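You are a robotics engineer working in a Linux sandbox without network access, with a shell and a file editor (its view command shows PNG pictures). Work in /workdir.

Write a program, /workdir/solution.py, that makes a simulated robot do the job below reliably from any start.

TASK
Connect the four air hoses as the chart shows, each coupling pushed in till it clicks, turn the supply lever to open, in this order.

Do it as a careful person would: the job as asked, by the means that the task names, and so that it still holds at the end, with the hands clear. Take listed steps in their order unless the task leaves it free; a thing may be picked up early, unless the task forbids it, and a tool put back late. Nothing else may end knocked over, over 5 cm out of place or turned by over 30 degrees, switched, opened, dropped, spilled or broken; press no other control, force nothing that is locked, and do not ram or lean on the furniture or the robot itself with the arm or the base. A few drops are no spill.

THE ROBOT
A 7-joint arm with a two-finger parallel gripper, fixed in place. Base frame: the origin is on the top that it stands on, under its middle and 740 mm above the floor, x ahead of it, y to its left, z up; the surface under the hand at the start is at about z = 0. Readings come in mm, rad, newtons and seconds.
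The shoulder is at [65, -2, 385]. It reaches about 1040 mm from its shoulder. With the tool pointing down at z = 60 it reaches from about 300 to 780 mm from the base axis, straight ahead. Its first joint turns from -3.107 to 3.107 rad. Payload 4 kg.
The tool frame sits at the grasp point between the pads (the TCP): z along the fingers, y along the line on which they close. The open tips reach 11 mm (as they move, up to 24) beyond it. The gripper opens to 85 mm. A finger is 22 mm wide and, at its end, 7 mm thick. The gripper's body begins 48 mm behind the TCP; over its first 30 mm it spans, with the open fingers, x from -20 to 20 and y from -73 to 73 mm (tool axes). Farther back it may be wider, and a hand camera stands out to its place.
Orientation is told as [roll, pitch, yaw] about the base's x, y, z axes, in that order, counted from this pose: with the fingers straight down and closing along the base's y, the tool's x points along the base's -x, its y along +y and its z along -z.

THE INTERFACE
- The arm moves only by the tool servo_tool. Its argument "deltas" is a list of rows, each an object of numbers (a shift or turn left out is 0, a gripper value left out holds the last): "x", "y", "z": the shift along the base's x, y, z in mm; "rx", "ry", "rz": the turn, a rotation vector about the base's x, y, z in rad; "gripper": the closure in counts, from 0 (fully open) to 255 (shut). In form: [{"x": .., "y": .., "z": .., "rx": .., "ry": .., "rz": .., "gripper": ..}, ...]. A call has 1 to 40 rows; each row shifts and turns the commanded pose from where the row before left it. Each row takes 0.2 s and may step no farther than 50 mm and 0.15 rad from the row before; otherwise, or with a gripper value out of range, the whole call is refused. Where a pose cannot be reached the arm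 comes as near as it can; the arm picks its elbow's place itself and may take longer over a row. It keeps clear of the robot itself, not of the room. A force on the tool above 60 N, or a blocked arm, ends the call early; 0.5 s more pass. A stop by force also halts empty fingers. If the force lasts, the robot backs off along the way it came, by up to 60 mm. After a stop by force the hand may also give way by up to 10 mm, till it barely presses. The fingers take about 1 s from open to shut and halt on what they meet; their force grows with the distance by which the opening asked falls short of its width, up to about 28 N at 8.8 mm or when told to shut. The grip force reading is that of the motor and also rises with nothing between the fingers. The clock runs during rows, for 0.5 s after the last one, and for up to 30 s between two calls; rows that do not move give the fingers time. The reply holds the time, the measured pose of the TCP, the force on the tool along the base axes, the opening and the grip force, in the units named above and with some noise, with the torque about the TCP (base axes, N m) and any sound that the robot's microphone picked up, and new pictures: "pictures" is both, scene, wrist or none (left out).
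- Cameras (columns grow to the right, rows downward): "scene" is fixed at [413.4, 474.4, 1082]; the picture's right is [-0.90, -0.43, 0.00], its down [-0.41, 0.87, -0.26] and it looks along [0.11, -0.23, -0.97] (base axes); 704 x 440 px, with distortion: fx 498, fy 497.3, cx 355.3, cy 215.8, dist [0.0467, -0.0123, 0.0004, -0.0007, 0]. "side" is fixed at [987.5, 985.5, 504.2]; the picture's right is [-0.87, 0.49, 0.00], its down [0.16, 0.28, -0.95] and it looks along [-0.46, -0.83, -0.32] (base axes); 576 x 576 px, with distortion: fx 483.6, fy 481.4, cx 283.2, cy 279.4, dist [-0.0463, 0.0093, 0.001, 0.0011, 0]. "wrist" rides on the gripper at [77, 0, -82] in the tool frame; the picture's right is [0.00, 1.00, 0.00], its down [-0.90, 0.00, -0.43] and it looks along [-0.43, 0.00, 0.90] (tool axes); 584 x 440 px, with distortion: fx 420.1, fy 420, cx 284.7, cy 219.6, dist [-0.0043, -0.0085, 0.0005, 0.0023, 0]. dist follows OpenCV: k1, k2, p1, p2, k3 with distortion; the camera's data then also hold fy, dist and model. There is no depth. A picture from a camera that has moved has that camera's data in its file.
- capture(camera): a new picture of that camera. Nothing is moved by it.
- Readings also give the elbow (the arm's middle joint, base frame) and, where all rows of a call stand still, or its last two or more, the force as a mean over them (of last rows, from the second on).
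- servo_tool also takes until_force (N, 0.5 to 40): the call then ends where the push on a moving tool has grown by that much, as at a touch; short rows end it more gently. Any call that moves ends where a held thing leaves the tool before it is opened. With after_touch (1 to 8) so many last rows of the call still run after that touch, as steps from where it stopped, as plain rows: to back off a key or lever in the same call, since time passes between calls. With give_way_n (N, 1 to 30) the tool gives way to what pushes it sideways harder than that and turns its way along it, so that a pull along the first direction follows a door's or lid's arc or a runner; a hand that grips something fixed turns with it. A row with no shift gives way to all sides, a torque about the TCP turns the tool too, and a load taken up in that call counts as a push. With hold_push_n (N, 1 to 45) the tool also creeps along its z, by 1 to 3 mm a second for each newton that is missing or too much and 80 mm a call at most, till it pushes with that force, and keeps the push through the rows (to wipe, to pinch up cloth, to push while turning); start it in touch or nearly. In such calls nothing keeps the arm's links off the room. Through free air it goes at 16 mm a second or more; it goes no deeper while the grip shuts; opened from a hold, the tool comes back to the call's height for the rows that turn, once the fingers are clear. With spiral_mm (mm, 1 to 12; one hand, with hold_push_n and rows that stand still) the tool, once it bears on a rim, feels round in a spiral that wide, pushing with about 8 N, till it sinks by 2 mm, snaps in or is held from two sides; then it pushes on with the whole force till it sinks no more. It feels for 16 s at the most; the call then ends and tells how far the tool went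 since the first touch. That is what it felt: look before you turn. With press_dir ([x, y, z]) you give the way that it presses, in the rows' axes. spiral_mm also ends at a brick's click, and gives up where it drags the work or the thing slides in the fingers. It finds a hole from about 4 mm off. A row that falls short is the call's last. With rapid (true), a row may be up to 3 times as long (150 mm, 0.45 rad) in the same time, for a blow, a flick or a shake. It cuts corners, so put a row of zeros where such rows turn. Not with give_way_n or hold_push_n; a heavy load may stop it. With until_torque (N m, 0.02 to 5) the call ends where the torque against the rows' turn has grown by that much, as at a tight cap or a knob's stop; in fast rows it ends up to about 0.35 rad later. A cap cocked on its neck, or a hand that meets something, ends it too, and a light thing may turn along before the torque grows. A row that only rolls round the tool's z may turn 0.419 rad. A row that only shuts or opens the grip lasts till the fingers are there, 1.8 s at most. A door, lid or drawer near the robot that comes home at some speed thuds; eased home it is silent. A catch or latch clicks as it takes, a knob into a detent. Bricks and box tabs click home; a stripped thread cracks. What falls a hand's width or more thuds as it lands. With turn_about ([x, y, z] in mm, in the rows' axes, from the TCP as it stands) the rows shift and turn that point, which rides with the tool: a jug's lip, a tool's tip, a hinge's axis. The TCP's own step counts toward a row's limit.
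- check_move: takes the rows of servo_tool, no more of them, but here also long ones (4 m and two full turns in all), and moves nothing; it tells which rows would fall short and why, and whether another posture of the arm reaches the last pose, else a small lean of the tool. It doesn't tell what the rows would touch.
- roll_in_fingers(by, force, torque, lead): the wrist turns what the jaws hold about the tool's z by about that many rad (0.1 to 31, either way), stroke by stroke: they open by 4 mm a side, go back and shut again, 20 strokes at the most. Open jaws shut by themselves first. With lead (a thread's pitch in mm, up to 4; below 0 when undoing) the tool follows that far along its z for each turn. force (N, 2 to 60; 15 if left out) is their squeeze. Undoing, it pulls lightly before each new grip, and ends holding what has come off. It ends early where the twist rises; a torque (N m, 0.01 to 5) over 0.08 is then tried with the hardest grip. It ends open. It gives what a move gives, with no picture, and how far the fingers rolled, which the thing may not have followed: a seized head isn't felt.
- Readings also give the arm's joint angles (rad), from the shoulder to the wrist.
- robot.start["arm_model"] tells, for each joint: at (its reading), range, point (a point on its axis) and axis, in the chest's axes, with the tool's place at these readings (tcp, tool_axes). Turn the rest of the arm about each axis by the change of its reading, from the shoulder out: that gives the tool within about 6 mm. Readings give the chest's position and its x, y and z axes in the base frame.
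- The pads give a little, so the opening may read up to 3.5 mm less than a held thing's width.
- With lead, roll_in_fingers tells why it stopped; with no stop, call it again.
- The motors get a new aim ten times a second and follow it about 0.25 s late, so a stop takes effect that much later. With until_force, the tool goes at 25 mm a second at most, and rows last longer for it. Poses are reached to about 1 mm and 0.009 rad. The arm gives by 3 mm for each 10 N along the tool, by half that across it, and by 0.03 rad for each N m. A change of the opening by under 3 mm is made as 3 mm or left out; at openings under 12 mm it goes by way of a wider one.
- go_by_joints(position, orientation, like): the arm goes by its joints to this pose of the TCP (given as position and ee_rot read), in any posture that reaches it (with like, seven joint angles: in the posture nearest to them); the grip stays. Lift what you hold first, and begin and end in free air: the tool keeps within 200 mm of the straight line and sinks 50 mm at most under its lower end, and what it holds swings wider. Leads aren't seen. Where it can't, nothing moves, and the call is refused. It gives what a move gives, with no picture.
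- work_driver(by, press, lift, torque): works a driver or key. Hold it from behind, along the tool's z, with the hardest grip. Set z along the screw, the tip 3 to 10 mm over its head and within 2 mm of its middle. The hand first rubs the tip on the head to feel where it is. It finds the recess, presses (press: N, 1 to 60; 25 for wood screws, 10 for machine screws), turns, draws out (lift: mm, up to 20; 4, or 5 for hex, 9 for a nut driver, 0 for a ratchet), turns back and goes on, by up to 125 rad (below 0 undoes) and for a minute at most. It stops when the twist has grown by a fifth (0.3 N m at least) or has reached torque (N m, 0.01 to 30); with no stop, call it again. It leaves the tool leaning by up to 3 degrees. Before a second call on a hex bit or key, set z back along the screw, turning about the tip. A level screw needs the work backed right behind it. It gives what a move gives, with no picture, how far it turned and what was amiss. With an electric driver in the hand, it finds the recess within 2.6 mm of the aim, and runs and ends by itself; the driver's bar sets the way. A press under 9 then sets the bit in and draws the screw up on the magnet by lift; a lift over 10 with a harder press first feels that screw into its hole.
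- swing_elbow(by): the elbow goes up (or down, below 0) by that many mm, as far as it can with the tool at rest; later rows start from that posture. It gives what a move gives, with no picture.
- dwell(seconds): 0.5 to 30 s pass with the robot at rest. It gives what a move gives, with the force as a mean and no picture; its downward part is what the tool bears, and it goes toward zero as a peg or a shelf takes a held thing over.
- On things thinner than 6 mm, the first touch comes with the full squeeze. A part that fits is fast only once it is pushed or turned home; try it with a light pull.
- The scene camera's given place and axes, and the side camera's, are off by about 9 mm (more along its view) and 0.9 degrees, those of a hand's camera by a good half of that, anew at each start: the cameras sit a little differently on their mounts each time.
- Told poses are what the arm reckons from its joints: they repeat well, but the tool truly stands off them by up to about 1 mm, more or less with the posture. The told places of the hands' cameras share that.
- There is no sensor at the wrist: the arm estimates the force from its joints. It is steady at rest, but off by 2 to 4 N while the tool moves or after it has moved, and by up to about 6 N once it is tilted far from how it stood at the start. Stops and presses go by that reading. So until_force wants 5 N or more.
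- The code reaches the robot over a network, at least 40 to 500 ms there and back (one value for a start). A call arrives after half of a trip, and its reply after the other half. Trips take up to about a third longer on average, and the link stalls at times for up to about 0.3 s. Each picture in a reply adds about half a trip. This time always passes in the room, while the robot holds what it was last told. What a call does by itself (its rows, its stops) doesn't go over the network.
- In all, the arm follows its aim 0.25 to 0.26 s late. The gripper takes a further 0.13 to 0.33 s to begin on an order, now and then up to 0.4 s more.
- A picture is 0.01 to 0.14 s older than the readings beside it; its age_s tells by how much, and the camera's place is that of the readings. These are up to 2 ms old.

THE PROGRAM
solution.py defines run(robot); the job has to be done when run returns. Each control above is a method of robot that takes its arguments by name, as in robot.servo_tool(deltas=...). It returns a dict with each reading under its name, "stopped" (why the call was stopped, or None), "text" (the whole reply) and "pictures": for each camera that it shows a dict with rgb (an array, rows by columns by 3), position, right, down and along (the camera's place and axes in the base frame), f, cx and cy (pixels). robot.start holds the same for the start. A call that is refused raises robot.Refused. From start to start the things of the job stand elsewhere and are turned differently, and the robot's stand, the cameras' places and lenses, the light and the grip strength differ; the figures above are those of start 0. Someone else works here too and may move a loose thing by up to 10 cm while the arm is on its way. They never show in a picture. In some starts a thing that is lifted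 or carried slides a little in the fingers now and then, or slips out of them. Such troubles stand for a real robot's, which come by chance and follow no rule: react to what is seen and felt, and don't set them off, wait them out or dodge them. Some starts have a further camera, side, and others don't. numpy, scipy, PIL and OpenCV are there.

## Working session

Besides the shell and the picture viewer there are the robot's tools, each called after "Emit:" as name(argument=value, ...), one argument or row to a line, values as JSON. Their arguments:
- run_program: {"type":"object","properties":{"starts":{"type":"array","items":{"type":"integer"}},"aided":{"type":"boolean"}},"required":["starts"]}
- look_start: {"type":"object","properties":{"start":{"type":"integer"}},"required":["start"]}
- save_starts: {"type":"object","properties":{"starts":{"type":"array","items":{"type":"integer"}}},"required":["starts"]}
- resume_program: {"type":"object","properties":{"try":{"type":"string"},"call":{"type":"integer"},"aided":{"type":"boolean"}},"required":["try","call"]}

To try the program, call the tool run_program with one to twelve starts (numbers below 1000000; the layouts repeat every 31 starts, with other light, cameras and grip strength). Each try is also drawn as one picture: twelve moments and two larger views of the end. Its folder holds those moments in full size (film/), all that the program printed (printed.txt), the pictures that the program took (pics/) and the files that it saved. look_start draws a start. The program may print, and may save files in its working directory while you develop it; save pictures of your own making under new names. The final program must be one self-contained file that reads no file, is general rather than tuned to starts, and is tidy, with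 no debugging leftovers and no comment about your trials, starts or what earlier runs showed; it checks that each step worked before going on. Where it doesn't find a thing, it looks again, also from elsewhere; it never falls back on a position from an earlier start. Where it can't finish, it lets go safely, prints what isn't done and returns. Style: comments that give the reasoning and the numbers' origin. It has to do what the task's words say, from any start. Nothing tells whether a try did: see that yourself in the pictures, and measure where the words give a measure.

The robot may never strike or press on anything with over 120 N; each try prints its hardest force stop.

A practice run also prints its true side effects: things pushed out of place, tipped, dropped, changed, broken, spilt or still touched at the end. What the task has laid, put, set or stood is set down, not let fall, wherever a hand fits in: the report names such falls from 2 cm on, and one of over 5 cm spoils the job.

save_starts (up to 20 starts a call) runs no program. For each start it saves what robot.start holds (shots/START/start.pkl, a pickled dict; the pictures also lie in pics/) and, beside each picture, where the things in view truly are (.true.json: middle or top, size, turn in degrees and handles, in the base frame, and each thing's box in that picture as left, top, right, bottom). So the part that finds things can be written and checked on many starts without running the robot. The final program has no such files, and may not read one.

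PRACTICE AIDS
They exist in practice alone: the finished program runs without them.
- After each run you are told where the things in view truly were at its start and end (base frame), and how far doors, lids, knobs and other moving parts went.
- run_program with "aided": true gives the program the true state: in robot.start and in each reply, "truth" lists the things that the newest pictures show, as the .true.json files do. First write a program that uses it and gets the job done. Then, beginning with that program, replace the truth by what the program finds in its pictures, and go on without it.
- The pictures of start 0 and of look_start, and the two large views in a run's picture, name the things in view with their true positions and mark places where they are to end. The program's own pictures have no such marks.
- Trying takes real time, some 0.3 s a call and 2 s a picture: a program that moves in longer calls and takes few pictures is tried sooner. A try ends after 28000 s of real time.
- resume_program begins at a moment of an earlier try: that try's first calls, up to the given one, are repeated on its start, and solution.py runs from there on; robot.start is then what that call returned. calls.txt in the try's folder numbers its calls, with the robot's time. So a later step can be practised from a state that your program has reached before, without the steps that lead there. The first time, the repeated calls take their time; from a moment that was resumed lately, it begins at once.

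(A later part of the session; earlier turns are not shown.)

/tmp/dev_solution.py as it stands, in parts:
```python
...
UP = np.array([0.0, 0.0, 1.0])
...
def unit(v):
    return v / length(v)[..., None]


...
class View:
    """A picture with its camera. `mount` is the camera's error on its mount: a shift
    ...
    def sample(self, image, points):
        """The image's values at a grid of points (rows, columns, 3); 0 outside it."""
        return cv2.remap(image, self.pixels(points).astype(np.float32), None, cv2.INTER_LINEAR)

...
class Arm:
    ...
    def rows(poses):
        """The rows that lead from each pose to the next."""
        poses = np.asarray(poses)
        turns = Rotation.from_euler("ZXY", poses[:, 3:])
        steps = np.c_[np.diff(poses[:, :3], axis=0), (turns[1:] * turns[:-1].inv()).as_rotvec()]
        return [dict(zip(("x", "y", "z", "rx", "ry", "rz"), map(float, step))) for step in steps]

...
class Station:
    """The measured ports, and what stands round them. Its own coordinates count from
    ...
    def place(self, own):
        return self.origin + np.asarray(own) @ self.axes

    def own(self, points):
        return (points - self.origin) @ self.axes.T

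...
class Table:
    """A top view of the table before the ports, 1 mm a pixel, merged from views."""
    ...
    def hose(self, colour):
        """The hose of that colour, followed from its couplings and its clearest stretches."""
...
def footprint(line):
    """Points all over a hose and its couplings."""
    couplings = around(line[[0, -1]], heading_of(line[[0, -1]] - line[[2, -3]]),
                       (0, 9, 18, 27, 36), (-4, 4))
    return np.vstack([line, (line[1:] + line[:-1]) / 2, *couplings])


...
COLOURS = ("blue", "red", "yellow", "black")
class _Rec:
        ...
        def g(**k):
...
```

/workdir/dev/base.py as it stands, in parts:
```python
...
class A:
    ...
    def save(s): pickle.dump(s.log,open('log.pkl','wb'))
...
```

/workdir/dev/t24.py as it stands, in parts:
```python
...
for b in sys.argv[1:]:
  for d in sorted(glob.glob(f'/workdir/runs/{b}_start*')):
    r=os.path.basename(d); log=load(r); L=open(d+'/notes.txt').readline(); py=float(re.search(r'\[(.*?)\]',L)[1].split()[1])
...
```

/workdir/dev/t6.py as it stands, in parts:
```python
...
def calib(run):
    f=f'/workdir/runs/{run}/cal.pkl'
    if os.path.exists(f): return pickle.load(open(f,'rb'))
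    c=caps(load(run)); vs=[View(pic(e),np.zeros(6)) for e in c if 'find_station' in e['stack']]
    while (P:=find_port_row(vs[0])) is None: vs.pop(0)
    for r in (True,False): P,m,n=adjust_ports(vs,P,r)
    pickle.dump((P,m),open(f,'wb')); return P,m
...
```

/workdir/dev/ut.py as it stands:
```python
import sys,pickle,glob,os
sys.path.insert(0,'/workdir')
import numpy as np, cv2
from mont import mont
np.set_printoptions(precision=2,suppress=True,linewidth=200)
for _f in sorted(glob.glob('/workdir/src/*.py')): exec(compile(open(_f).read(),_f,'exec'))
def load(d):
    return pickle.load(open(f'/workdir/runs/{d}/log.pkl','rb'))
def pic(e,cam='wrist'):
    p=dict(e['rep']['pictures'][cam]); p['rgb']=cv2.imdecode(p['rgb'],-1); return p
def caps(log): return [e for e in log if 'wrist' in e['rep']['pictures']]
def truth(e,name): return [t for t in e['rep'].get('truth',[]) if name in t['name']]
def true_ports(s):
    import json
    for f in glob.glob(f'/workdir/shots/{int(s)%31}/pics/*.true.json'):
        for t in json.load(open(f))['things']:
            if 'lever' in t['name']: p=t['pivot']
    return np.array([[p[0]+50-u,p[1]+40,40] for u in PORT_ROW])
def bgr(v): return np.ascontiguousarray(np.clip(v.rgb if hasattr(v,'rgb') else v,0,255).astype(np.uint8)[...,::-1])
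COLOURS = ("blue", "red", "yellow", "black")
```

View /workdir/runs/032_start2006/film.png

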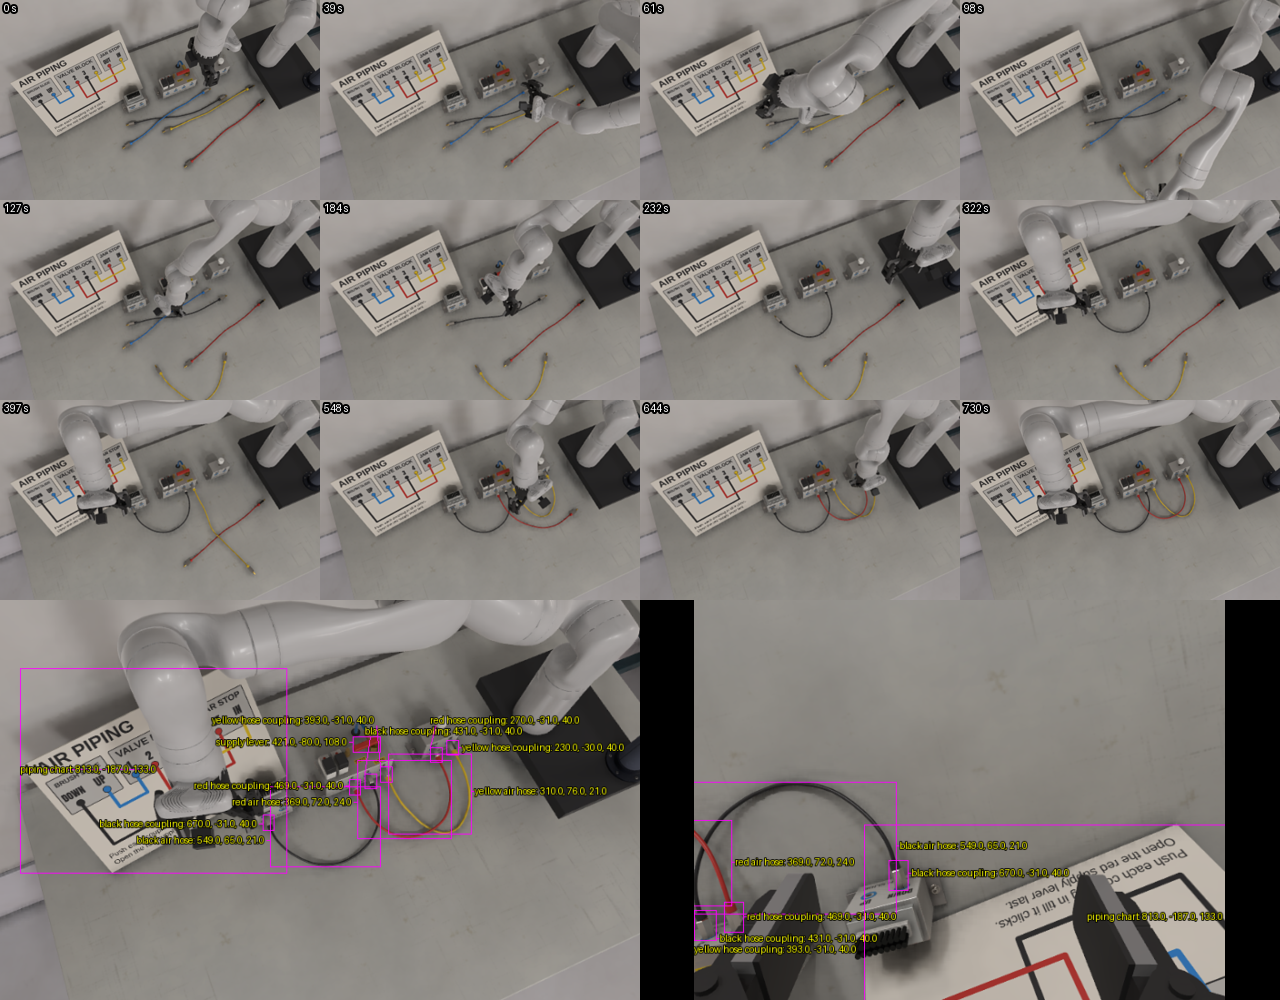

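```bash
cd /workdir; ls runs/032_start2006 runs/032_start2006/film; ls runs/032_start2006/pics | head -80; sed -n 1,110p runs/032_start2006/calls.txt | cut -c1-200
```

```text
runs/032_start2006:
calls.txt
film
film.png
pics
printed.txt
solution.py

runs/032_start2006/film:
00_0s.png
01_39s.png
02_61s.png
03_98s.png
04_127s.png
05_184s.png
06_232s.png
07_322s.png
08_397s.png
09_548s.png
10_644s.png
11_730s.png
000_scene.json
000_scene.png
000_side.json
000_side.png
000_wrist.json
000_wrist.png
009_wrist.json
009_wrist.png
012_wrist.json
012_wrist.png
016_wrist.json
016_wrist.png
020_wrist.json
020_wrist.png
025_wrist.json
025_wrist.png
033_wrist.json
033_wrist.png
035_wrist.json
035_wrist.png
037_wrist.json
037_wrist.png
040_wrist.json
040_wrist.png
045_wrist.json
045_wrist.png
050_wrist.json
050_wrist.png
052_wrist.json
052_wrist.png
055_wrist.json
055_wrist.png
059_wrist.json
059_wrist.png
079_wrist.json
079_wrist.png
082_wrist.json
082_wrist.png
086_wrist.json
086_wrist.png
090_wrist.json
090_wrist.png
110_wrist.json
110_wrist.png
114_wrist.json
114_wrist.png
116_wrist.json
116_wrist.png
120_wrist.json
120_wrist.png
123_wrist.json
123_wrist.png
129_wrist.json
129_wrist.png
132_wrist.json
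132_wrist.png
138_wrist.json
138_wrist.png
170_wrist.json
170_wrist.png
172_wrist.json
172_wrist.png
177_wrist.json
177_wrist.png
181_wrist.json
181_wrist.png
184_wrist.json
184_wrist.png
190_wrist.json
190_wrist.png
192_wrist.json
192_wrist.png
194_wrist.json
194_wrist.png
218_wrist.json
218_wrist.png
220_wrist.json
220_wrist.png
222_wrist.json
222_wrist.png
1 3.8 s servo_tool
2 5.4 s servo_tool
3 12.0 s go_by_joints
4 12.9 s servo_tool
5 15.5 s go_by_joints
6 16.3 s servo_tool
7 16.5 s capture
8 19.4 s servo_tool
9 19.6 s capture
10 24.2 s swing_elbow
11 26.3 s servo_tool
12 26.5 s capture
13 29.9 s swing_elbow
14 31.9 s servo_tool
15 32.1 s capture
16 34.4 s servo_tool
17 36.9 s swing_elbow
18 38.7 s servo_tool
19 38.8 s capture
20 41.3 s swing_elbow
21 43.8 s servo_tool
22 46.1 s servo_tool
23 48.1 s swing_elbow
24 49.1 s servo_tool
25 49.3 s capture
26 51.4 s servo_tool
27 51.5 s capture
28 54.0 s servo_tool
29 54.1 s capture
30 56.0 s servo_tool
31 56.1 s capture
32 57.6 s servo_tool
33 59.9 s servo_tool
34 61.3 s servo_tool
35 61.4 s capture
36 64.5 s servo_tool
37 66.7 s go_by_joints
38 67.6 s servo_tool
39 67.8 s capture
40 70.2 s servo_tool
41 70.3 s capture
42 72.0 s servo_tool
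43 72.2 s capture
44 76.3 s servo_tool
45 78.9 s servo_tool
46 79.0 s capture
47 81.1 s servo_tool
48 82.5 s swing_elbow
49 83.9 s servo_tool
50 84.7 s servo_tool
51 86.2 s servo_tool
52 87.8 s servo_tool
53 90.7 s servo_tool
54 93.9 s servo_tool
55 97.9 s servo_tool
56 100.0 s servo_tool
57 101.5 s servo_tool
58 102.7 s servo_tool
59 104.9 s servo_tool
60 106.8 s swing_elbow
61 108.8 s servo_tool
62 109.0 s capture
63 111.3 s servo_tool
64 111.4 s capture
65 113.3 s servo_tool
66 114.8 s go_by_joints
67 115.7 s servo_tool
68 115.8 s capture
69 119.9 s servo_tool
70 121.1 s servo_tool
71 121.2 s capture
72 123.2 s servo_tool
73 124.7 s servo_tool
74 125.5 s servo_tool
75 127.0 s servo_tool
76 128.4 s servo_tool
77 131.2 s servo_tool
78 134.5 s servo_tool
79 138.5 s servo_tool
80 139.3 s servo_tool
81 141.7 s servo_tool
82 143.3 s servo_tool
83 144.5 s servo_tool
84 146.7 s servo_tool
85 149.1 s servo_tool
86 150.1 s servo_tool
87 150.3 s capture
88 152.6 s servo_tool
89 154.5 s go_by_joints
90 155.3 s servo_tool
91 155.4 s capture
92 157.3 s servo_tool
93 157.4 s capture
94 161.5 s servo_tool
95 163.2 s servo_tool
96 163.3 s capture
97 164.3 s swing_elbow
98 165.9 s servo_tool
99 166.0 s capture
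100 167.0 s swing_elbow
101 170.4 s servo_tool
102 173.8 s swing_elbow
103 175.5 s servo_tool
104 175.6 s capture
105 176.9 s swing_elbow
106 179.2 s servo_tool
107 179.3 s capture
108 183.8 s servo_tool
109 186.1 s servo_tool
110 188.4 s swing_elbow
```

```bash
cd /workdir; cat mont.py; cat mk.sh; cat dev/hook.py; cat dev/calls.py; python - <<'E'
from PIL import Image
import json
d='runs/032_start2006/pics/'
names=['079','082','086','090','110','114','116','120','123']
W=Image.new('RGB',(584*3,440*3))
for i,n in enumerate(names):
    W.paste(Image.open(d+n+'_wrist.png'),(584*(i%3),440*(i//3)))
    j=json.load(open(d+n+'_wrist.json')); print(n,j['position'])
W.save('v/m2006.png')
E
```

```text
import sys,cv2,numpy as np
def mont(files,cols,out,scale=1.0):
    ims=[cv2.imread(f) if isinstance(f,str) else f for f in files]
    h=max(i.shape[0] for i in ims); w=max(i.shape[1] for i in ims)
    rows=(len(ims)+cols-1)//cols
    M=np.zeros((rows*h,cols*w,3),np.uint8)
    for k,i in enumerate(ims):
        M[k//cols*h:k//cols*h+i.shape[0],k%cols*w:k%cols*w+i.shape[1]]=i
    if scale!=1: M=cv2.resize(M,None,fx=scale,fy=scale,interpolation=cv2.INTER_CUBIC if scale>1 else cv2.INTER_AREA)
    cv2.imwrite(out,M)
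if __name__=='__main__':
    mont(sys.argv[4:],int(sys.argv[2]),sys.argv[1],float(sys.argv[3]))
cd /workdir; cat src/*.py dev/hook.py > solution.py; python -m pyflakes solution.py 2>/dev/null; python -c "import ast;ast.parse(open('/workdir/solution.py').read())"

# ======== development hook ========
import pickle as _pk, time as _tm, traceback as _tb
COLOURS = ("blue", "red", "yellow", "black")
class _Rec:
    def __init__(s,r): s._r=r; s.start=r.start; s.Refused=r.Refused; s.log=[]; s.n=0; s.last=r.start
    def __getattr__(s,name):
        f=getattr(s._r,name)
        def g(**k):
            r=f(**k); s.n+=1
            e={a:b for a,b in r.items() if a!='pictures'}
            e['pictures']={c:{a:(b if a!='rgb' else cv2.imencode('.png',np.asarray(b))[1]) for a,b in p.items()} for c,p in (r.get('pictures') or {}).items()}
            import sys
            fr=sys._getframe(1); st=[]
            while fr and len(st)<6: st.append(fr.f_code.co_name); fr=fr.f_back
            s.log.append(dict(n=s.n,name=name,args=k,rep=e,stack=st))
            if 'position' in r: s.last=r
            return r
        return g
_run=run
def run(robot):
    global _R
    _R=_Rec(robot); t=_tm.time(); c=_tm.process_time()
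    try: _run(_R)
    except Exception: print(_tb.format_exc())
    finally: _pk.dump(_R.log,open('log.pkl','wb'))
    print('real',round(_tm.time()-t),'cpu',round(_tm.process_time()-c))
np.set_printoptions(precision=1,suppress=True,linewidth=200)
_NOTES=[]
def NOTE(job,*a):
    if not isinstance(a[0],str):
        T,hs,moves,mv=a
        im=np.ascontiguousarray(np.clip(T.rgb*150,0,255).astype(np.uint8)[...,::-1]); C=[(255,255,0),(255,0,255),(0,255,0),(255,255,255)]
        px=lambda p:tuple(np.round((p[:2]-T.corner[:2])).astype(int).tolist())
        for r in SPAN: cv2.circle(im,px(SHOULDER),int(r),(90,90,90),1)
        for k,h in hs.items():
            for p in h.line: cv2.circle(im,px(p),1,C[k],-1)
            for c,q in h.couplings: cv2.line(im,px(c),px(c+40*level(q)),C[k],1); cv2.circle(im,px(c),10,C[k],1)
        if mv:
            cv2.circle(im,px(mv.grasp),18,(0,128,255),2)
            for p in mv.route: cv2.line(im,px(p),px(p[:3]+14*level(p[3])),(0,128,255),1); cv2.circle(im,px(p),3,(0,128,255),-1)
            if mv.route[0][2]>200: [cv2.line(im,px(p),px(p[:3]+k*130*level(p[3])-135*unit((p-mv.route[7])[:3]*[1,1,0])),(0,128,255),1) for k in(-1,1)]
        cv2.putText(im,str(_R.n),(300,500),0,1,(0,0,0),2)
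        cv2.imwrite(f'plan{_R.n:03d}.png',im)
        a=('PLAN',[(COLOURS[m.colour][:3],m.port,int(m.cost)) for m in moves if m],'->',mv and (COLOURS[mv.colour],mv.port))
    if a[0]=='miss':
        r=_R.capture(camera='wrist'); p=job.arm.pose
        a=(*a,[tool_axes(p).T@(np.array(t['centre'])-p[:3]) for t in r.get('truth',[]) if 'coupling' in t['name'] and length(np.array(t['centre'])-p[:3])<40])
    with open('notes.txt','a') as f: print(_R.n,job.arm.reply['time_s'],*[round(float(x),2) if isinstance(x,(float,np.floating)) else x for x in a],file=f)
from ut import *
log=load(sys.argv[1]); a,b=int(sys.argv[2]),int(sys.argv[3])
for e in log:
    if a<=e['n']<=b:
        r=e['rep']; st='/'.join(x for x in e['stack'] if x not in('send','<genexpr>','move','run','look','<module>','main'))[:40]
        if 'position' in r:
            d=e['args'].get('deltas',[]); tot=np.round([sum(x.get(k,0) for x in d) for k in 'xyz'],1)
            print(e['n'],st,r['time_s'],len(d),tot,r['position'],r['ee_rot'],'F',r['wrist_force'],'w',r['gripper_width'],r['finger_force'],r.get('heard',''),r['stopped'] or '',[v for k,v in r.items() if 'reach' in k] or '', r['joint angles'] if len(sys.argv)>4 else '')
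        else: print(e['n'],st,e['name'],r['text'][:150])
079 [611.0, 203.6, 506.6]
082 [296.8, 207.4, 506.5]
086 [250.6, 359.3, 499.8]
090 [509.4, 28.6, 259.0]
110 [609.6, 201.1, 508.7]
114 [296.6, 206.1, 507.8]
116 [251.1, 359.6, 499.1]
120 [31.3, 358.3, 448.8]
123 [62.3, 336.3, 448.8]
```

View /workdir/v/m2006.png

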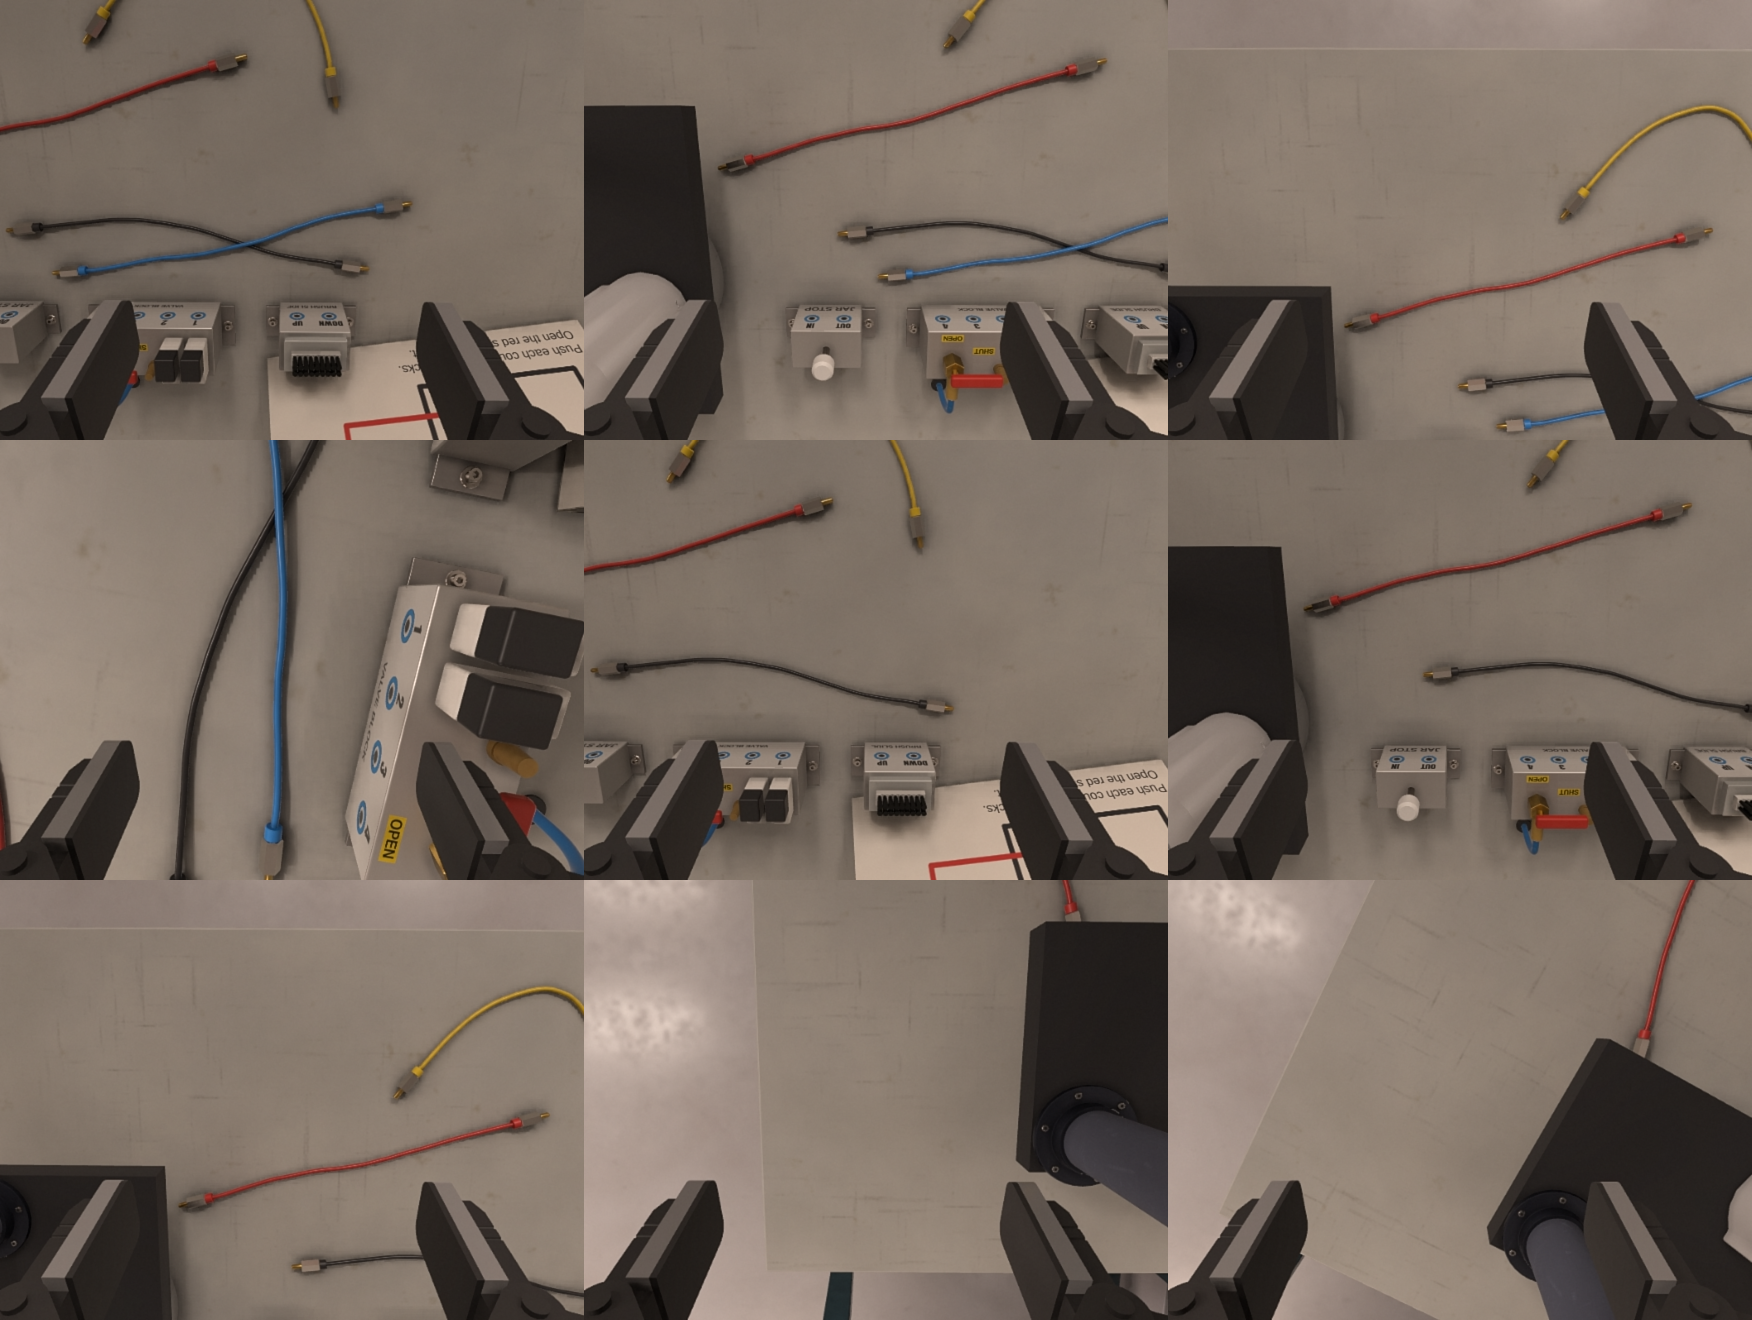

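```bash
cd /workdir; cp solution.py /tmp/final_v1.py; cp solution.py dev/final_v1.py; cat > solution.py <<'E'
def run(robot):
    print(robot.start["text"][:900])
    print([(t['name'],t['centre']) for t in robot.start.get('truth',[]) if 'blue' in t['name']])
    for c in ("scene","side"):
        r=robot.capture(camera=c)
        print([(t['name'],t['centre']) for t in r.get('truth',[]) if 'blue' in t['name']])
E
```

```text
(no output)
```

Emit:
resume_program(
  try="032_start2006",
  call=79,
  aided=true,
)

```text
start 2006: the program ran to its end; ended at 139 s after 2 calls; force stops 0; side effects: hose blue is still touched; picture: runs/033_start2006/film.png
truly, at the start (base frame, mm): blue air hose middle [544.0, 43.0, 5.0]; blue hose coupling middle [750.0, 93.0, 7.0], turned -81.0 degrees; blue hose coupling middle [335.0, 5.0, 7.0], turned -85.0 degrees; black air hose middle [494.0, 53.0, 3.0]; black hose coupling middle [701.0, 13.0, 7.0], turned -99.0 degrees; black hose coupling middle [284.0, 62.0, 7.0], turned -84.0 degrees; red air hose middle [344.0, 203.0, 3.0]; red hose coupling middle [549.0, 262.0, 7.0], turned -75.0 degrees; red hose coupling middle [139.0, 149.0, 7.0], turned -75.0 degrees; yellow air hose middle [359.0, 90.0, 3.0]; yellow hose coupling middle [571.0, 100.0, 7.0], turned -91.0 degrees; yellow hose coupling middle [148.0, 68.0, 7.0], turned -86.0 degrees; supply lever middle [421.0, -80.0, 108.0], turned to 0.0 degrees (shut 0.0, open 90.0)
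truly, at the end (base frame, mm): blue air hose middle [503.0, 354.0, 34.0]; blue hose coupling middle [475.0, 251.0, 8.0], turned 101.0 degrees; blue hose coupling middle [423.0, 501.0, -13.0], turned -172.0 degrees; black air hose middle [494.0, 53.0, 3.0]; black hose coupling middle [701.0, 13.0, 7.0], turned -99.0 degrees; black hose coupling middle [284.0, 62.0, 7.0], turned -84.0 degrees; red air hose middle [345.0, 203.0, 3.0]; red hose coupling middle [549.0, 261.0, 7.0], turned -74.0 degrees; red hose coupling middle [139.0, 149.0, 7.0], turned -75.0 degrees; yellow air hose middle [555.0, 357.0, 3.0]; yellow hose coupling middle [670.0, 233.0, 7.0], turned -168.0 degrees; yellow hose coupling middle [400.0, 299.0, 7.0], turned -38.0 degrees; supply lever middle [421.0, -80.0, 108.0], turned to 0.0 degrees (shut 0.0, open 90.0)
truly, parts that move: supply lever turns from 0 (shut) to 90 (open) degrees: 0 at the start, 0 to 0 on the way, 0 at the end
time_s: 138.5
position: [486.1, 362.6, 87.2]
ee_rot: [-0.002, -0.002, 2.445]
wrist_force: [0.6, -2.1, 0.0]
wrist_torque: [0.26, 0.35, 0.07]
gripper_width: 3.6
finger_force: 42.8
joint angles: [0.808, 0.962, 0.19, 1.436, -0.229, 0.764, -1.229]
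elbow: [303.1, 246.1, 624.0]
joints allow a turn about the tool's z of: [2.269, -5.236]
chest position: [-0.1, 0.0, 384.7]
chest axes: [[1.0, 0.0, 0.0], [0.0, 1.0, 0.0], [0.0, 0.0, 1.0]]
[('blue air hose', [498.0, 352.0, 35.0]), ('blue hose coupling', [475.0, 251.0, 8.0]), ('blue hose coupling', [385.0, 489.0, 2.0])]
[('blue air hose', [501.0, 353.0, 35.0]), ('blue hose coupling', [475.0, 251.0, 8.0]), ('blue hose coupling', [407.0, 498.0, -6.0])]
[('blue air hose', [503.0, 354.0, 34.0]), ('blue hose coupling', [475.0, 251.0, 8.0]), ('blue hose coupling', [423.0, 501.0, -13.0])]
```

```bash
cd /workdir; cp /tmp/final_v1.py solution.py; ls runs/033_start2006/pics | tail; python mont.py v/a.png 2 1.3 $(ls runs/033_start2006/pics/*_scene.png | tail -1) $(ls runs/033_start2006/pics/*_side.png | tail -1); cat dev/ut.py; cat dev/sm.py; ls dev
```

```text
102_scene.json
102_scene.png
103_side.json
103_side.png
import sys,pickle,glob,os
sys.path.insert(0,'/workdir')
import numpy as np, cv2
from mont import mont
np.set_printoptions(precision=2,suppress=True,linewidth=200)
for _f in sorted(glob.glob('/workdir/src/*.py')): exec(compile(open(_f).read(),_f,'exec'))
def load(d):
    return pickle.load(open(f'/workdir/runs/{d}/log.pkl','rb'))
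def pic(e,cam='wrist'):
    p=dict(e['rep']['pictures'][cam]); p['rgb']=cv2.imdecode(p['rgb'],-1); return p
def caps(log): return [e for e in log if 'wrist' in e['rep']['pictures']]
def truth(e,name): return [t for t in e['rep'].get('truth',[]) if name in t['name']]
def true_ports(s):
    import json
    for f in glob.glob(f'/workdir/shots/{int(s)%31}/pics/*.true.json'):
        for t in json.load(open(f))['things']:
            if 'lever' in t['name']: p=t['pivot']
    return np.array([[p[0]+50-u,p[1]+40,40] for u in PORT_ROW])
def bgr(v): return np.ascontiguousarray(np.clip(v.rgb if hasattr(v,'rgb') else v,0,255).astype(np.uint8)[...,::-1])
COLOURS = ("blue", "red", "yellow", "black")
from t6 import *
import re
# summary of each run of a batch
for d in sorted(glob.glob(f'/workdir/runs/{sys.argv[1]}_start*'),key=lambda d:int(d.split('start')[1])):
    s=d.split('start')[1]; out=[]
    if not os.path.exists(d+'/log.pkl'): print(s,'no log'); continue
    log=load(os.path.basename(d)); ev=[]
    for l in (open(d+'/notes.txt') if os.path.exists(d+'/notes.txt') else []):
        if not l.split()[0].isdigit(): continue
        n=int(l.split()[0])
        if 'PLAN' in l:
            m=re.search(r"-> \('(\w+)', (\w+)\)",l)
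            ev.append((n,f"{n}:"+({'blue':'B','red':'R','yellow':'Y','black':'K'}[m[1]]+m[2].replace('None','~') if m else 'none')))
        elif 'take failed' in l: ev.append((n,'!take'))
        elif 'carry failed' in l: ev.append((n,'!carry'))
        elif 'unconfirmed' in l: ev.append((n,'!conf'))
        elif 'miss' in l: ev.append((n,'!miss'))
        elif 'sway' in l: ev.append((n,'!sway'))
        elif 'jam' in l: ev.append((n,'!jam'))
        elif 'check' in l and ('None' in l or float(l.split()[-1])>29): ev.append((n,'!chk'+'='.join(l.split()[-2:])))
    for e in log:
        r=e['rep']
        if r.get('heard') and r['heard']!='snap': ev.append((e['n'],f"<{r['heard']}@{e['n']}>"))
        if r.get('stopped') and 'lay_down' not in e['stack']: ev.append((e['n'],f"<{r['stopped'].split(':',1)[-1][1:22]}@{e['n']}>"))
        elif 'out of reach' in r['text'] and e['name']!='swing_elbow': ev.append((e['n'],f"<reach@{e['n']}>"))
    print(s,'|',' '.join(x for _,x in sorted(ev,key=lambda x:x[0])))
base.py
calls.py
e1.py
e10.py
e2.py
e3.py
e4.py
e5.py
e6.py
e7.py
e8.py
e9.py
ed.py
final_v1.py
hook.py
lm.py
ok.py
pl.py
pl2.py
pu.py
sh.py
short.py
sm.py
t1.py
t10.py
t11.py
t12.py
t13.py
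t14.py
t15.py
t16.py
t17.py
t18.py
t19.py
t2.py
t20.py
t21.py
t22.py
t23.py
t24.py
t3.py
t4.py
t5.py
t6.py
t7.py
t8.py
t9.py
ut.py
x1.py
x2.py
```

View /workdir/v/a.png

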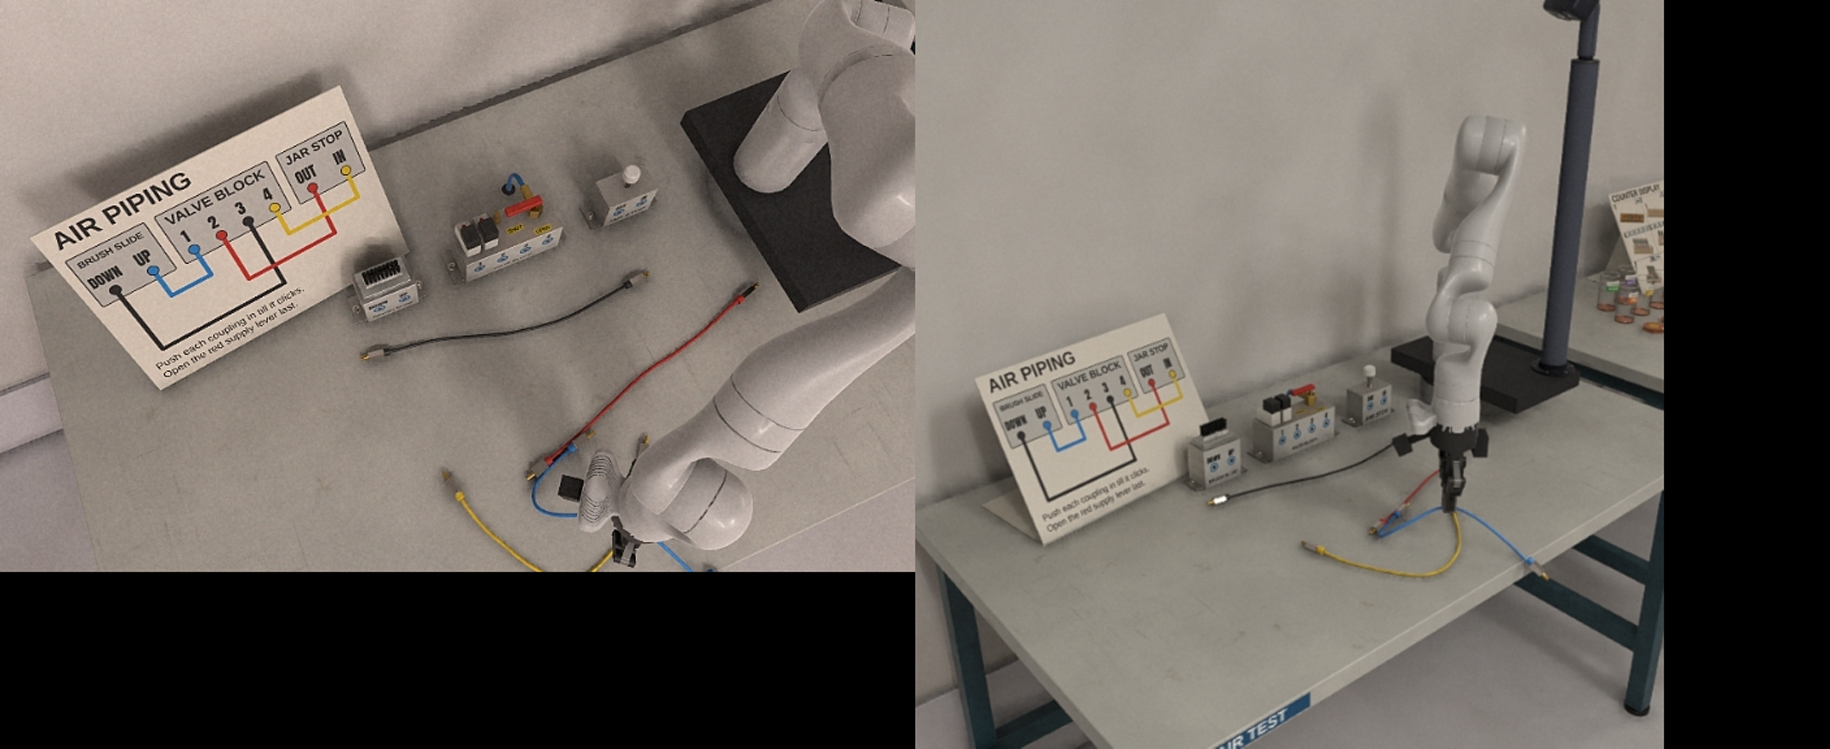

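```bash
cd /workdir; cat dev/t6.py; echo ------; cat dev/t12.py; echo ------; cat dev/pl.py; echo -----; cat dev/ed.py; grep -n "NOTE\|#DEV" src/*.py
```

```text
from ut import *
import time
def calib(run):
    f=f'/workdir/runs/{run}/cal.pkl'
    if os.path.exists(f): return pickle.load(open(f,'rb'))
    c=caps(load(run)); vs=[View(pic(e),np.zeros(6)) for e in c if 'find_station' in e['stack']]
    while (P:=find_port_row(vs[0])) is None: vs.pop(0)
    for r in (True,False): P,m,n=adjust_ports(vs,P,r)
    pickle.dump((P,m),open(f,'wb')); return P,m
BGR=[(255,255,0),(255,0,255),(0,255,0),(255,255,255)]
def draw(T,hs):
    im=bgr(T.rgb*150)
    px=lambda p:tuple(np.round((p-T.corner)[:2]).astype(int).tolist())
    for k,h in enumerate(hs):
        if h is None: continue
        for p in h.line: cv2.circle(im,px(p),1,BGR[k],-1)
        for c,a in h.couplings: cv2.line(im,px(c),px(c+40*level(a)),BGR[k],1); cv2.circle(im,px(c),10,BGR[k],1)
    return im
def errs(es,hs):
    out=[]
    for k,h in enumerate(hs):
        tr={tuple(t['centre']) for e in es for t in truth(e,COLOURS[k]+' hose coupling')}
        for c,a in (h.couplings if h else []):
            d=min((c+18*level(a)-np.array(t)*[1,1,0] for t in tr),key=length,default=np.full(3,99.))
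            out.append((k,round(float(d@level(a)),1),round(float(d@level(a+np.pi/2)),1)))
    return out
if __name__=='__main__':
  ims=[]
  for s in (10,12,13,6):
    run=f'009_start{s}'; P,m=calib(run); c=caps(load(run)); t=time.time(); S=Station(P)
    print(read_chart(View(pic(c[8]),m)),[find_lever(View(pic(e),m),S) for e in c[3:6]],true_ports(s)[2:6].mean(0)-[50,40,0])
    T=Table(S,[View(pic(e),m) for e in c[9:11]]); t1=time.time()
    hs=[T.hose(k) for k in range(4)]; print(t1-t,time.time()-t1,[h and len(h.line) for h in hs])
    print(errs(c[9:11],hs),[round(float(T.coupling_likeness(k,*q)),2) for k,h in enumerate(hs) for q in h.couplings])
    ims.append(draw(T,hs)[:380,200:1100])
  mont(ims,2,'/workdir/v/a.png')
------
from t6 import *
# offline planning on logged surveys: t12.py cols run:n,n   (first survey only: nothing plugged)
ims=[]; W=np.array([3,0,0,1,3,2,1,2])
for a in sys.argv[2:]:
    r,ns=a.split(':'); r=r.replace('_','_start'); P,m=calib(r); S=Station(P); log=load(r)
    for n in map(int,ns.split(',')):
        es=[]
        for e in log[:n][::-1]:
            if 'next_move' not in e['stack'] and 'survey' not in e['stack']: break
            if e['name']=='capture' and 'check_plugs' not in e['stack']: es.append(e)
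        T=Table(S,[View(pic(e),m) for e in es]); hs=[T.hose(k) for k in range(4)]; t=time.time()
        ps=[Planner(S,dict(enumerate(hs)),k,W,[],[]) for k in range(4)]; ms=[p.best() for p in ps]
        print(r,n,round(time.time()-t,1),[('BRYK'[k],''.join('BRYK'[u] for u in hs[k].under),int(p.hindered),int(p.in_the_way),mv.port,int(mv.cost)) for k,(p,mv) in enumerate(zip(ps,ms))])
        im=draw(T,hs); mv=min(ms,key=lambda m:m.cost); px=lambda p:tuple(np.round((p[:2]-T.corner[:2])).astype(int).tolist())
        cv2.circle(im,px(mv.grasp),18,(0,128,255),2)
        for p in mv.route: cv2.circle(im,px(p),3,(0,128,255),-1)
        if mv.route[0][2]>200: [cv2.line(im,px(p),px(p[:3]+k*130*level(p[3])-135*unit((p-mv.route[7])[:3]*[1,1,0])),(0,128,255),1) for k in(-1,1)]
        ims.append(im[:,100:1050])
c=int(sys.argv[1]); mont(ims,c,'/workdir/v/a.png',min(1,1.9/c))
------
from ut import *
# pl.py cols run:n,n,n ... montage of the plan pictures
ims=[]
for a in sys.argv[2:]:
    r,ns=a.split(':'); r=r.replace('_','_start')
    fs=sorted(glob.glob(f'/workdir/runs/{r}/plan*.png')) if ns=='*' else [f'/workdir/runs/{r}/plan{int(n):03d}.png' for n in ns.split(',')]
    ims+=[cv2.imread(f)[:,80:1030] for f in fs]
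c=int(sys.argv[1]); mont(ims,c,'/workdir/v/a.png',min(1,1.9/c))
-----
def ed(f,*pairs):
    p='/workdir/src/'+f; s=open(p).read()
    for a,b in zip(pairs[::2],pairs[1::2]):
        assert s.count(a)==1,(s.count(a),a)
        s=s.replace(a,b)
    open(p,'w').write(s)
def between(f,a,b,new):
    p='/workdir/src/'+f; s=open(p).read(); i=s.index(a); j=s.index(b,i) if b else len(s)
    open(p,'w').write(s[:i]+new+s[j:])
src/f_table.py:23:        self.rgb = np.ones(grid.shape)  #DEV
src/f_table.py:36:            self.rgb[steepness > self.steepness] = top[steepness > self.steepness]  #DEV
src/h_job.py:41:                NOTE(self, 'ports', ports[[0, 3, 7]].ravel(), sightings)
src/h_job.py:100:        move = min(filter(None, moves), key=lambda move: move.cost, default=None)  #DEV
src/h_job.py:101:        NOTE(self, table, hoses, moves, move)
src/h_job.py:126:            NOTE(self, 'confirm', place - point, turn / DEG, table.shows(shunned - {move.colour}, ground).mean(), self.station.clearance(grasp))
src/h_job.py:141:            NOTE(self, 'unconfirmed')
src/h_job.py:151:                NOTE(self, 'grip', arm.width, arm.pose - grasp, arm.force)
src/h_job.py:154:        NOTE(self, 'take failed', arm.pose - grasp, arm.force, arm.reply['stopped'])
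src/h_job.py:191:                NOTE(self, 'sway')
src/h_job.py:196:            NOTE(self, 'push', arm.pose[:3] - seat[:3], arm.force, arm.width, arm.reply.get('heard'))
src/h_job.py:208:        NOTE(self, 'jam')
src/h_job.py:234:            NOTE(self, 'miss', self.short_of(seat))
src/h_job.py:256:        NOTE(self, 'carry failed', arm.width, arm.reply['stopped'])
src/h_job.py:291:                    NOTE(self, 'check', port, distance)
src/h_job.py:331:            NOTE(self, 'lever', lever)
src/h_job.py:347:                    NOTE(self, 'turned', arm.pose - arc[-1], arm.force, arm.reply['wrist_torque'], arm.reply['stopped'], arm.reply.get('heard'))
```

```bash
cd /workdir/dev; nproc; cat > t30.py <<'E'
from t6 import *
import re
from multiprocessing import Pool
def surveys(r):
    P,m=calib(r); S=Station(P); log=load(r); out=[]
    plans=[]
    for l in open(f'/workdir/runs/{r}/notes.txt'):
        if 'PLAN' in l:
            mm=re.search(r"-> \('(\w+)', (\w+)\)",l); plans.append((int(l.split()[0]),COLOURS.index(mm[1]) if mm else None,mm[2] if mm else None))
    for (n,c,port),(n2,_,_) in zip(plans,plans[1:]):
        if port!='None': continue
        sh=[e for e in log[n:n2] if 'shift' in e['stack'] and 'lay_down' not in e['stack'] and e['name']=='servo_tool']
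        if not sh: continue
        es=[]
        for e in log[:n2][::-1]:
            if 'next_move' not in e['stack'] and 'survey' not in e['stack']: break
            if e['name']=='capture' and 'check_plugs' not in e['stack']: es.append(e)
        if not es: continue
        T=Table(S,[View(pic(e),m) for e in es]); h=T.hose(c)
        if h is None: continue
        out.append(dict(run=r,n=n,c=c,poses=[(e['rep']['position'],e['rep']['ee_rot']) for e in sh],line=h.line,coup=h.couplings,P=P))
    return out
if __name__=='__main__':
    rs=[os.path.basename(d) for b in ('027','028','029','030','031') for d in glob.glob(f'/workdir/runs/{b}_start*') if os.path.exists(d+'/notes.txt')]
    with Pool(4) as p: res=sum(p.map(surveys,rs,1),[])
    pickle.dump(res,open('/workdir/v/shifts.pkl','wb')); print(len(res))
E
time OMP_NUM_THREADS=1 python t30.py
```

```text
2
234
real	1m41.570s
user	3m5.782s
sys	0m13.322s
```

```bash
cd /workdir/dev; cat > t31.py <<'E'
from t6 import *
ims=[]
for r in ('031_start1023','031_start1025','031_start1028','031_start1033','031_start1041','030_start1014'):
    if not os.path.exists(f'/workdir/runs/{r}'): continue
    P,m=calib(r); S=Station(P); log=load(r)
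    es=[e for e in caps(log) if 'survey' in e['stack']][:3]
    v=View(pic(es[2]),m)
    o=np.arange(400,650,1.); 
    res=[]
    for left in (-400,-200,0):
        pts=S.place(np.array([[[left+d,x,0] for x in o] for d in range(-20,21,2)]))
        prof=v.sample(v.rgb,pts).mean(0); g=np.abs(np.diff(prof,axis=0)).sum(1); g[prof[1:].min(1)<5]=0; g[-1]=0
        ok=ndimage.binary_erosion(prof.min(1)>5,iterations=25)[1:]
        res.append(o[(g*ok).argmax()])
    print(r,S.origin,res)
E
python t31.py
```

```text
031_start1023 [449.67 109.25   0.  ] [np.float64(519.0), np.float64(518.0), np.float64(519.0)]
031_start1025 [451.06 -40.27   0.  ] [np.float64(518.0), np.float64(516.0), np.float64(517.0)]
031_start1028 [501.4  110.95   0.  ] [np.float64(520.0), np.float64(517.0), np.float64(517.0)]
031_start1033 [600.42 108.8    0.  ] [np.float64(516.0), np.float64(516.0), np.float64(516.0)]
031_start1041 [500.54   9.69   0.  ] [np.float64(517.0), np.float64(517.0), np.float64(517.0)]
030_start1014 [449.   -39.65   0.  ] [np.float64(518.0), np.float64(518.0), np.float64(518.0)]
```

```bash
cd /workdir/dev; cat > t32.py <<'E'
from t6 import *
R=pickle.load(open('/workdir/v/shifts.pkl','rb'))
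im=np.full((700,1400,3),255,np.uint8); rows=[]
for d in R:
    S=Station(d['P']); ps=np.array([p for p,_ in d['poses']]); lift=ps[:,2].max()>200
    fp=footprint(d['line']); own=S.own(fp)
    ends=S.own(fp[-20:])
    rows.append((ends[:,1].max(),own[:,1].max(),own[:,0].min(),lift,d['run'],d['n']))
    if lift and ps[-1,2]<150:
        hi=ps[ps[:,2]>200][-1]; ahead=unit((ps[-1]-hi)*[1,1,0]); side=np.cross(UP,ahead)
        q=np.c_[(d['line']-ps[-1])@side,(d['line']-ps[-1])@ahead]
        cv2.polylines(im,[np.int32(q*[1,-1]+[350,250])],False,(200,200,200),1)
        t=np.c_[(fp[[-11,-1]]-ps[-1])@side,(fp[[-11,-1]]-ps[-1])@ahead]
        for x in t: cv2.circle(im,tuple(np.int32(x*[1,-1]+[350,250]).tolist()),3,(0,0,255),-1)
    q=S.own(d['line'])[:,:2]*0.6
    cv2.polylines(im,[np.int32(q*[1,-1]+[1100,500])],False,(200,150,0) if lift else (0,150,0),1)
    for x in ends[[9,19],:2]*.6: cv2.circle(im,tuple(np.int32(x*[1,-1]+[1100,500]).tolist()),2,(0,0,255),-1)
cv2.line(im,(700,int(500-518*.6)),(1400,int(500-518*.6)),(0,0,0),1)
for k in range(-300,301,50): cv2.line(im,(350+k,245),(350+k,255),(0,0,0),1); cv2.line(im,(345,250+k),(355,250+k),(0,0,0),1)
cv2.imwrite('/workdir/v/a.png',im)
for r in sorted(rows,reverse=True)[:14]: print(*[round(float(x)) for x in r[:4]],*r[4:])
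print('body'); 
for r in sorted(rows,key=lambda r:-r[1])[:6]: print(*[round(float(x)) for x in r[:4]],*r[4:])
print('right');
for r in sorted(rows,key=lambda r:r[2])[:6]: print(*[round(float(x)) for x in r[:4]],*r[4:])
print(sum(r[3] for r in rows),len(rows))
E
python t32.py
```

```text
502 502 31 1 028_start28 138
499 499 -546 1 030_start1012 66
495 495 -507 1 030_start1020 42
476 476 -291 1 029_start1008 66
473 473 -272 1 027_start30 80
473 473 -266 1 029_start1006 68
472 472 -185 1 028_start28 69
471 471 -189 1 030_start1020 68
470 470 -187 1 031_start1023 69
469 469 -622 1 027_start58 48
468 468 -507 1 028_start46 41
463 463 -381 1 030_start1012 44
460 460 -194 1 029_start1010 44
450 450 -47 0 029_start1007 259
body
502 502 31 1 028_start28 138
499 499 -546 1 030_start1012 66
388 498 -564 0 030_start1002 65
393 498 -566 0 031_start1024 67
495 495 -507 1 030_start1020 42
383 480 -56 1 031_start1025 68
right
469 469 -622 1 027_start58 48
364 448 -606 1 028_start39 42
338 370 -587 1 030_start1019 65
356 445 -585 1 030_start1019 38
415 458 -583 1 027_start30 55
410 451 -581 1 027_start1 147
159 234
```

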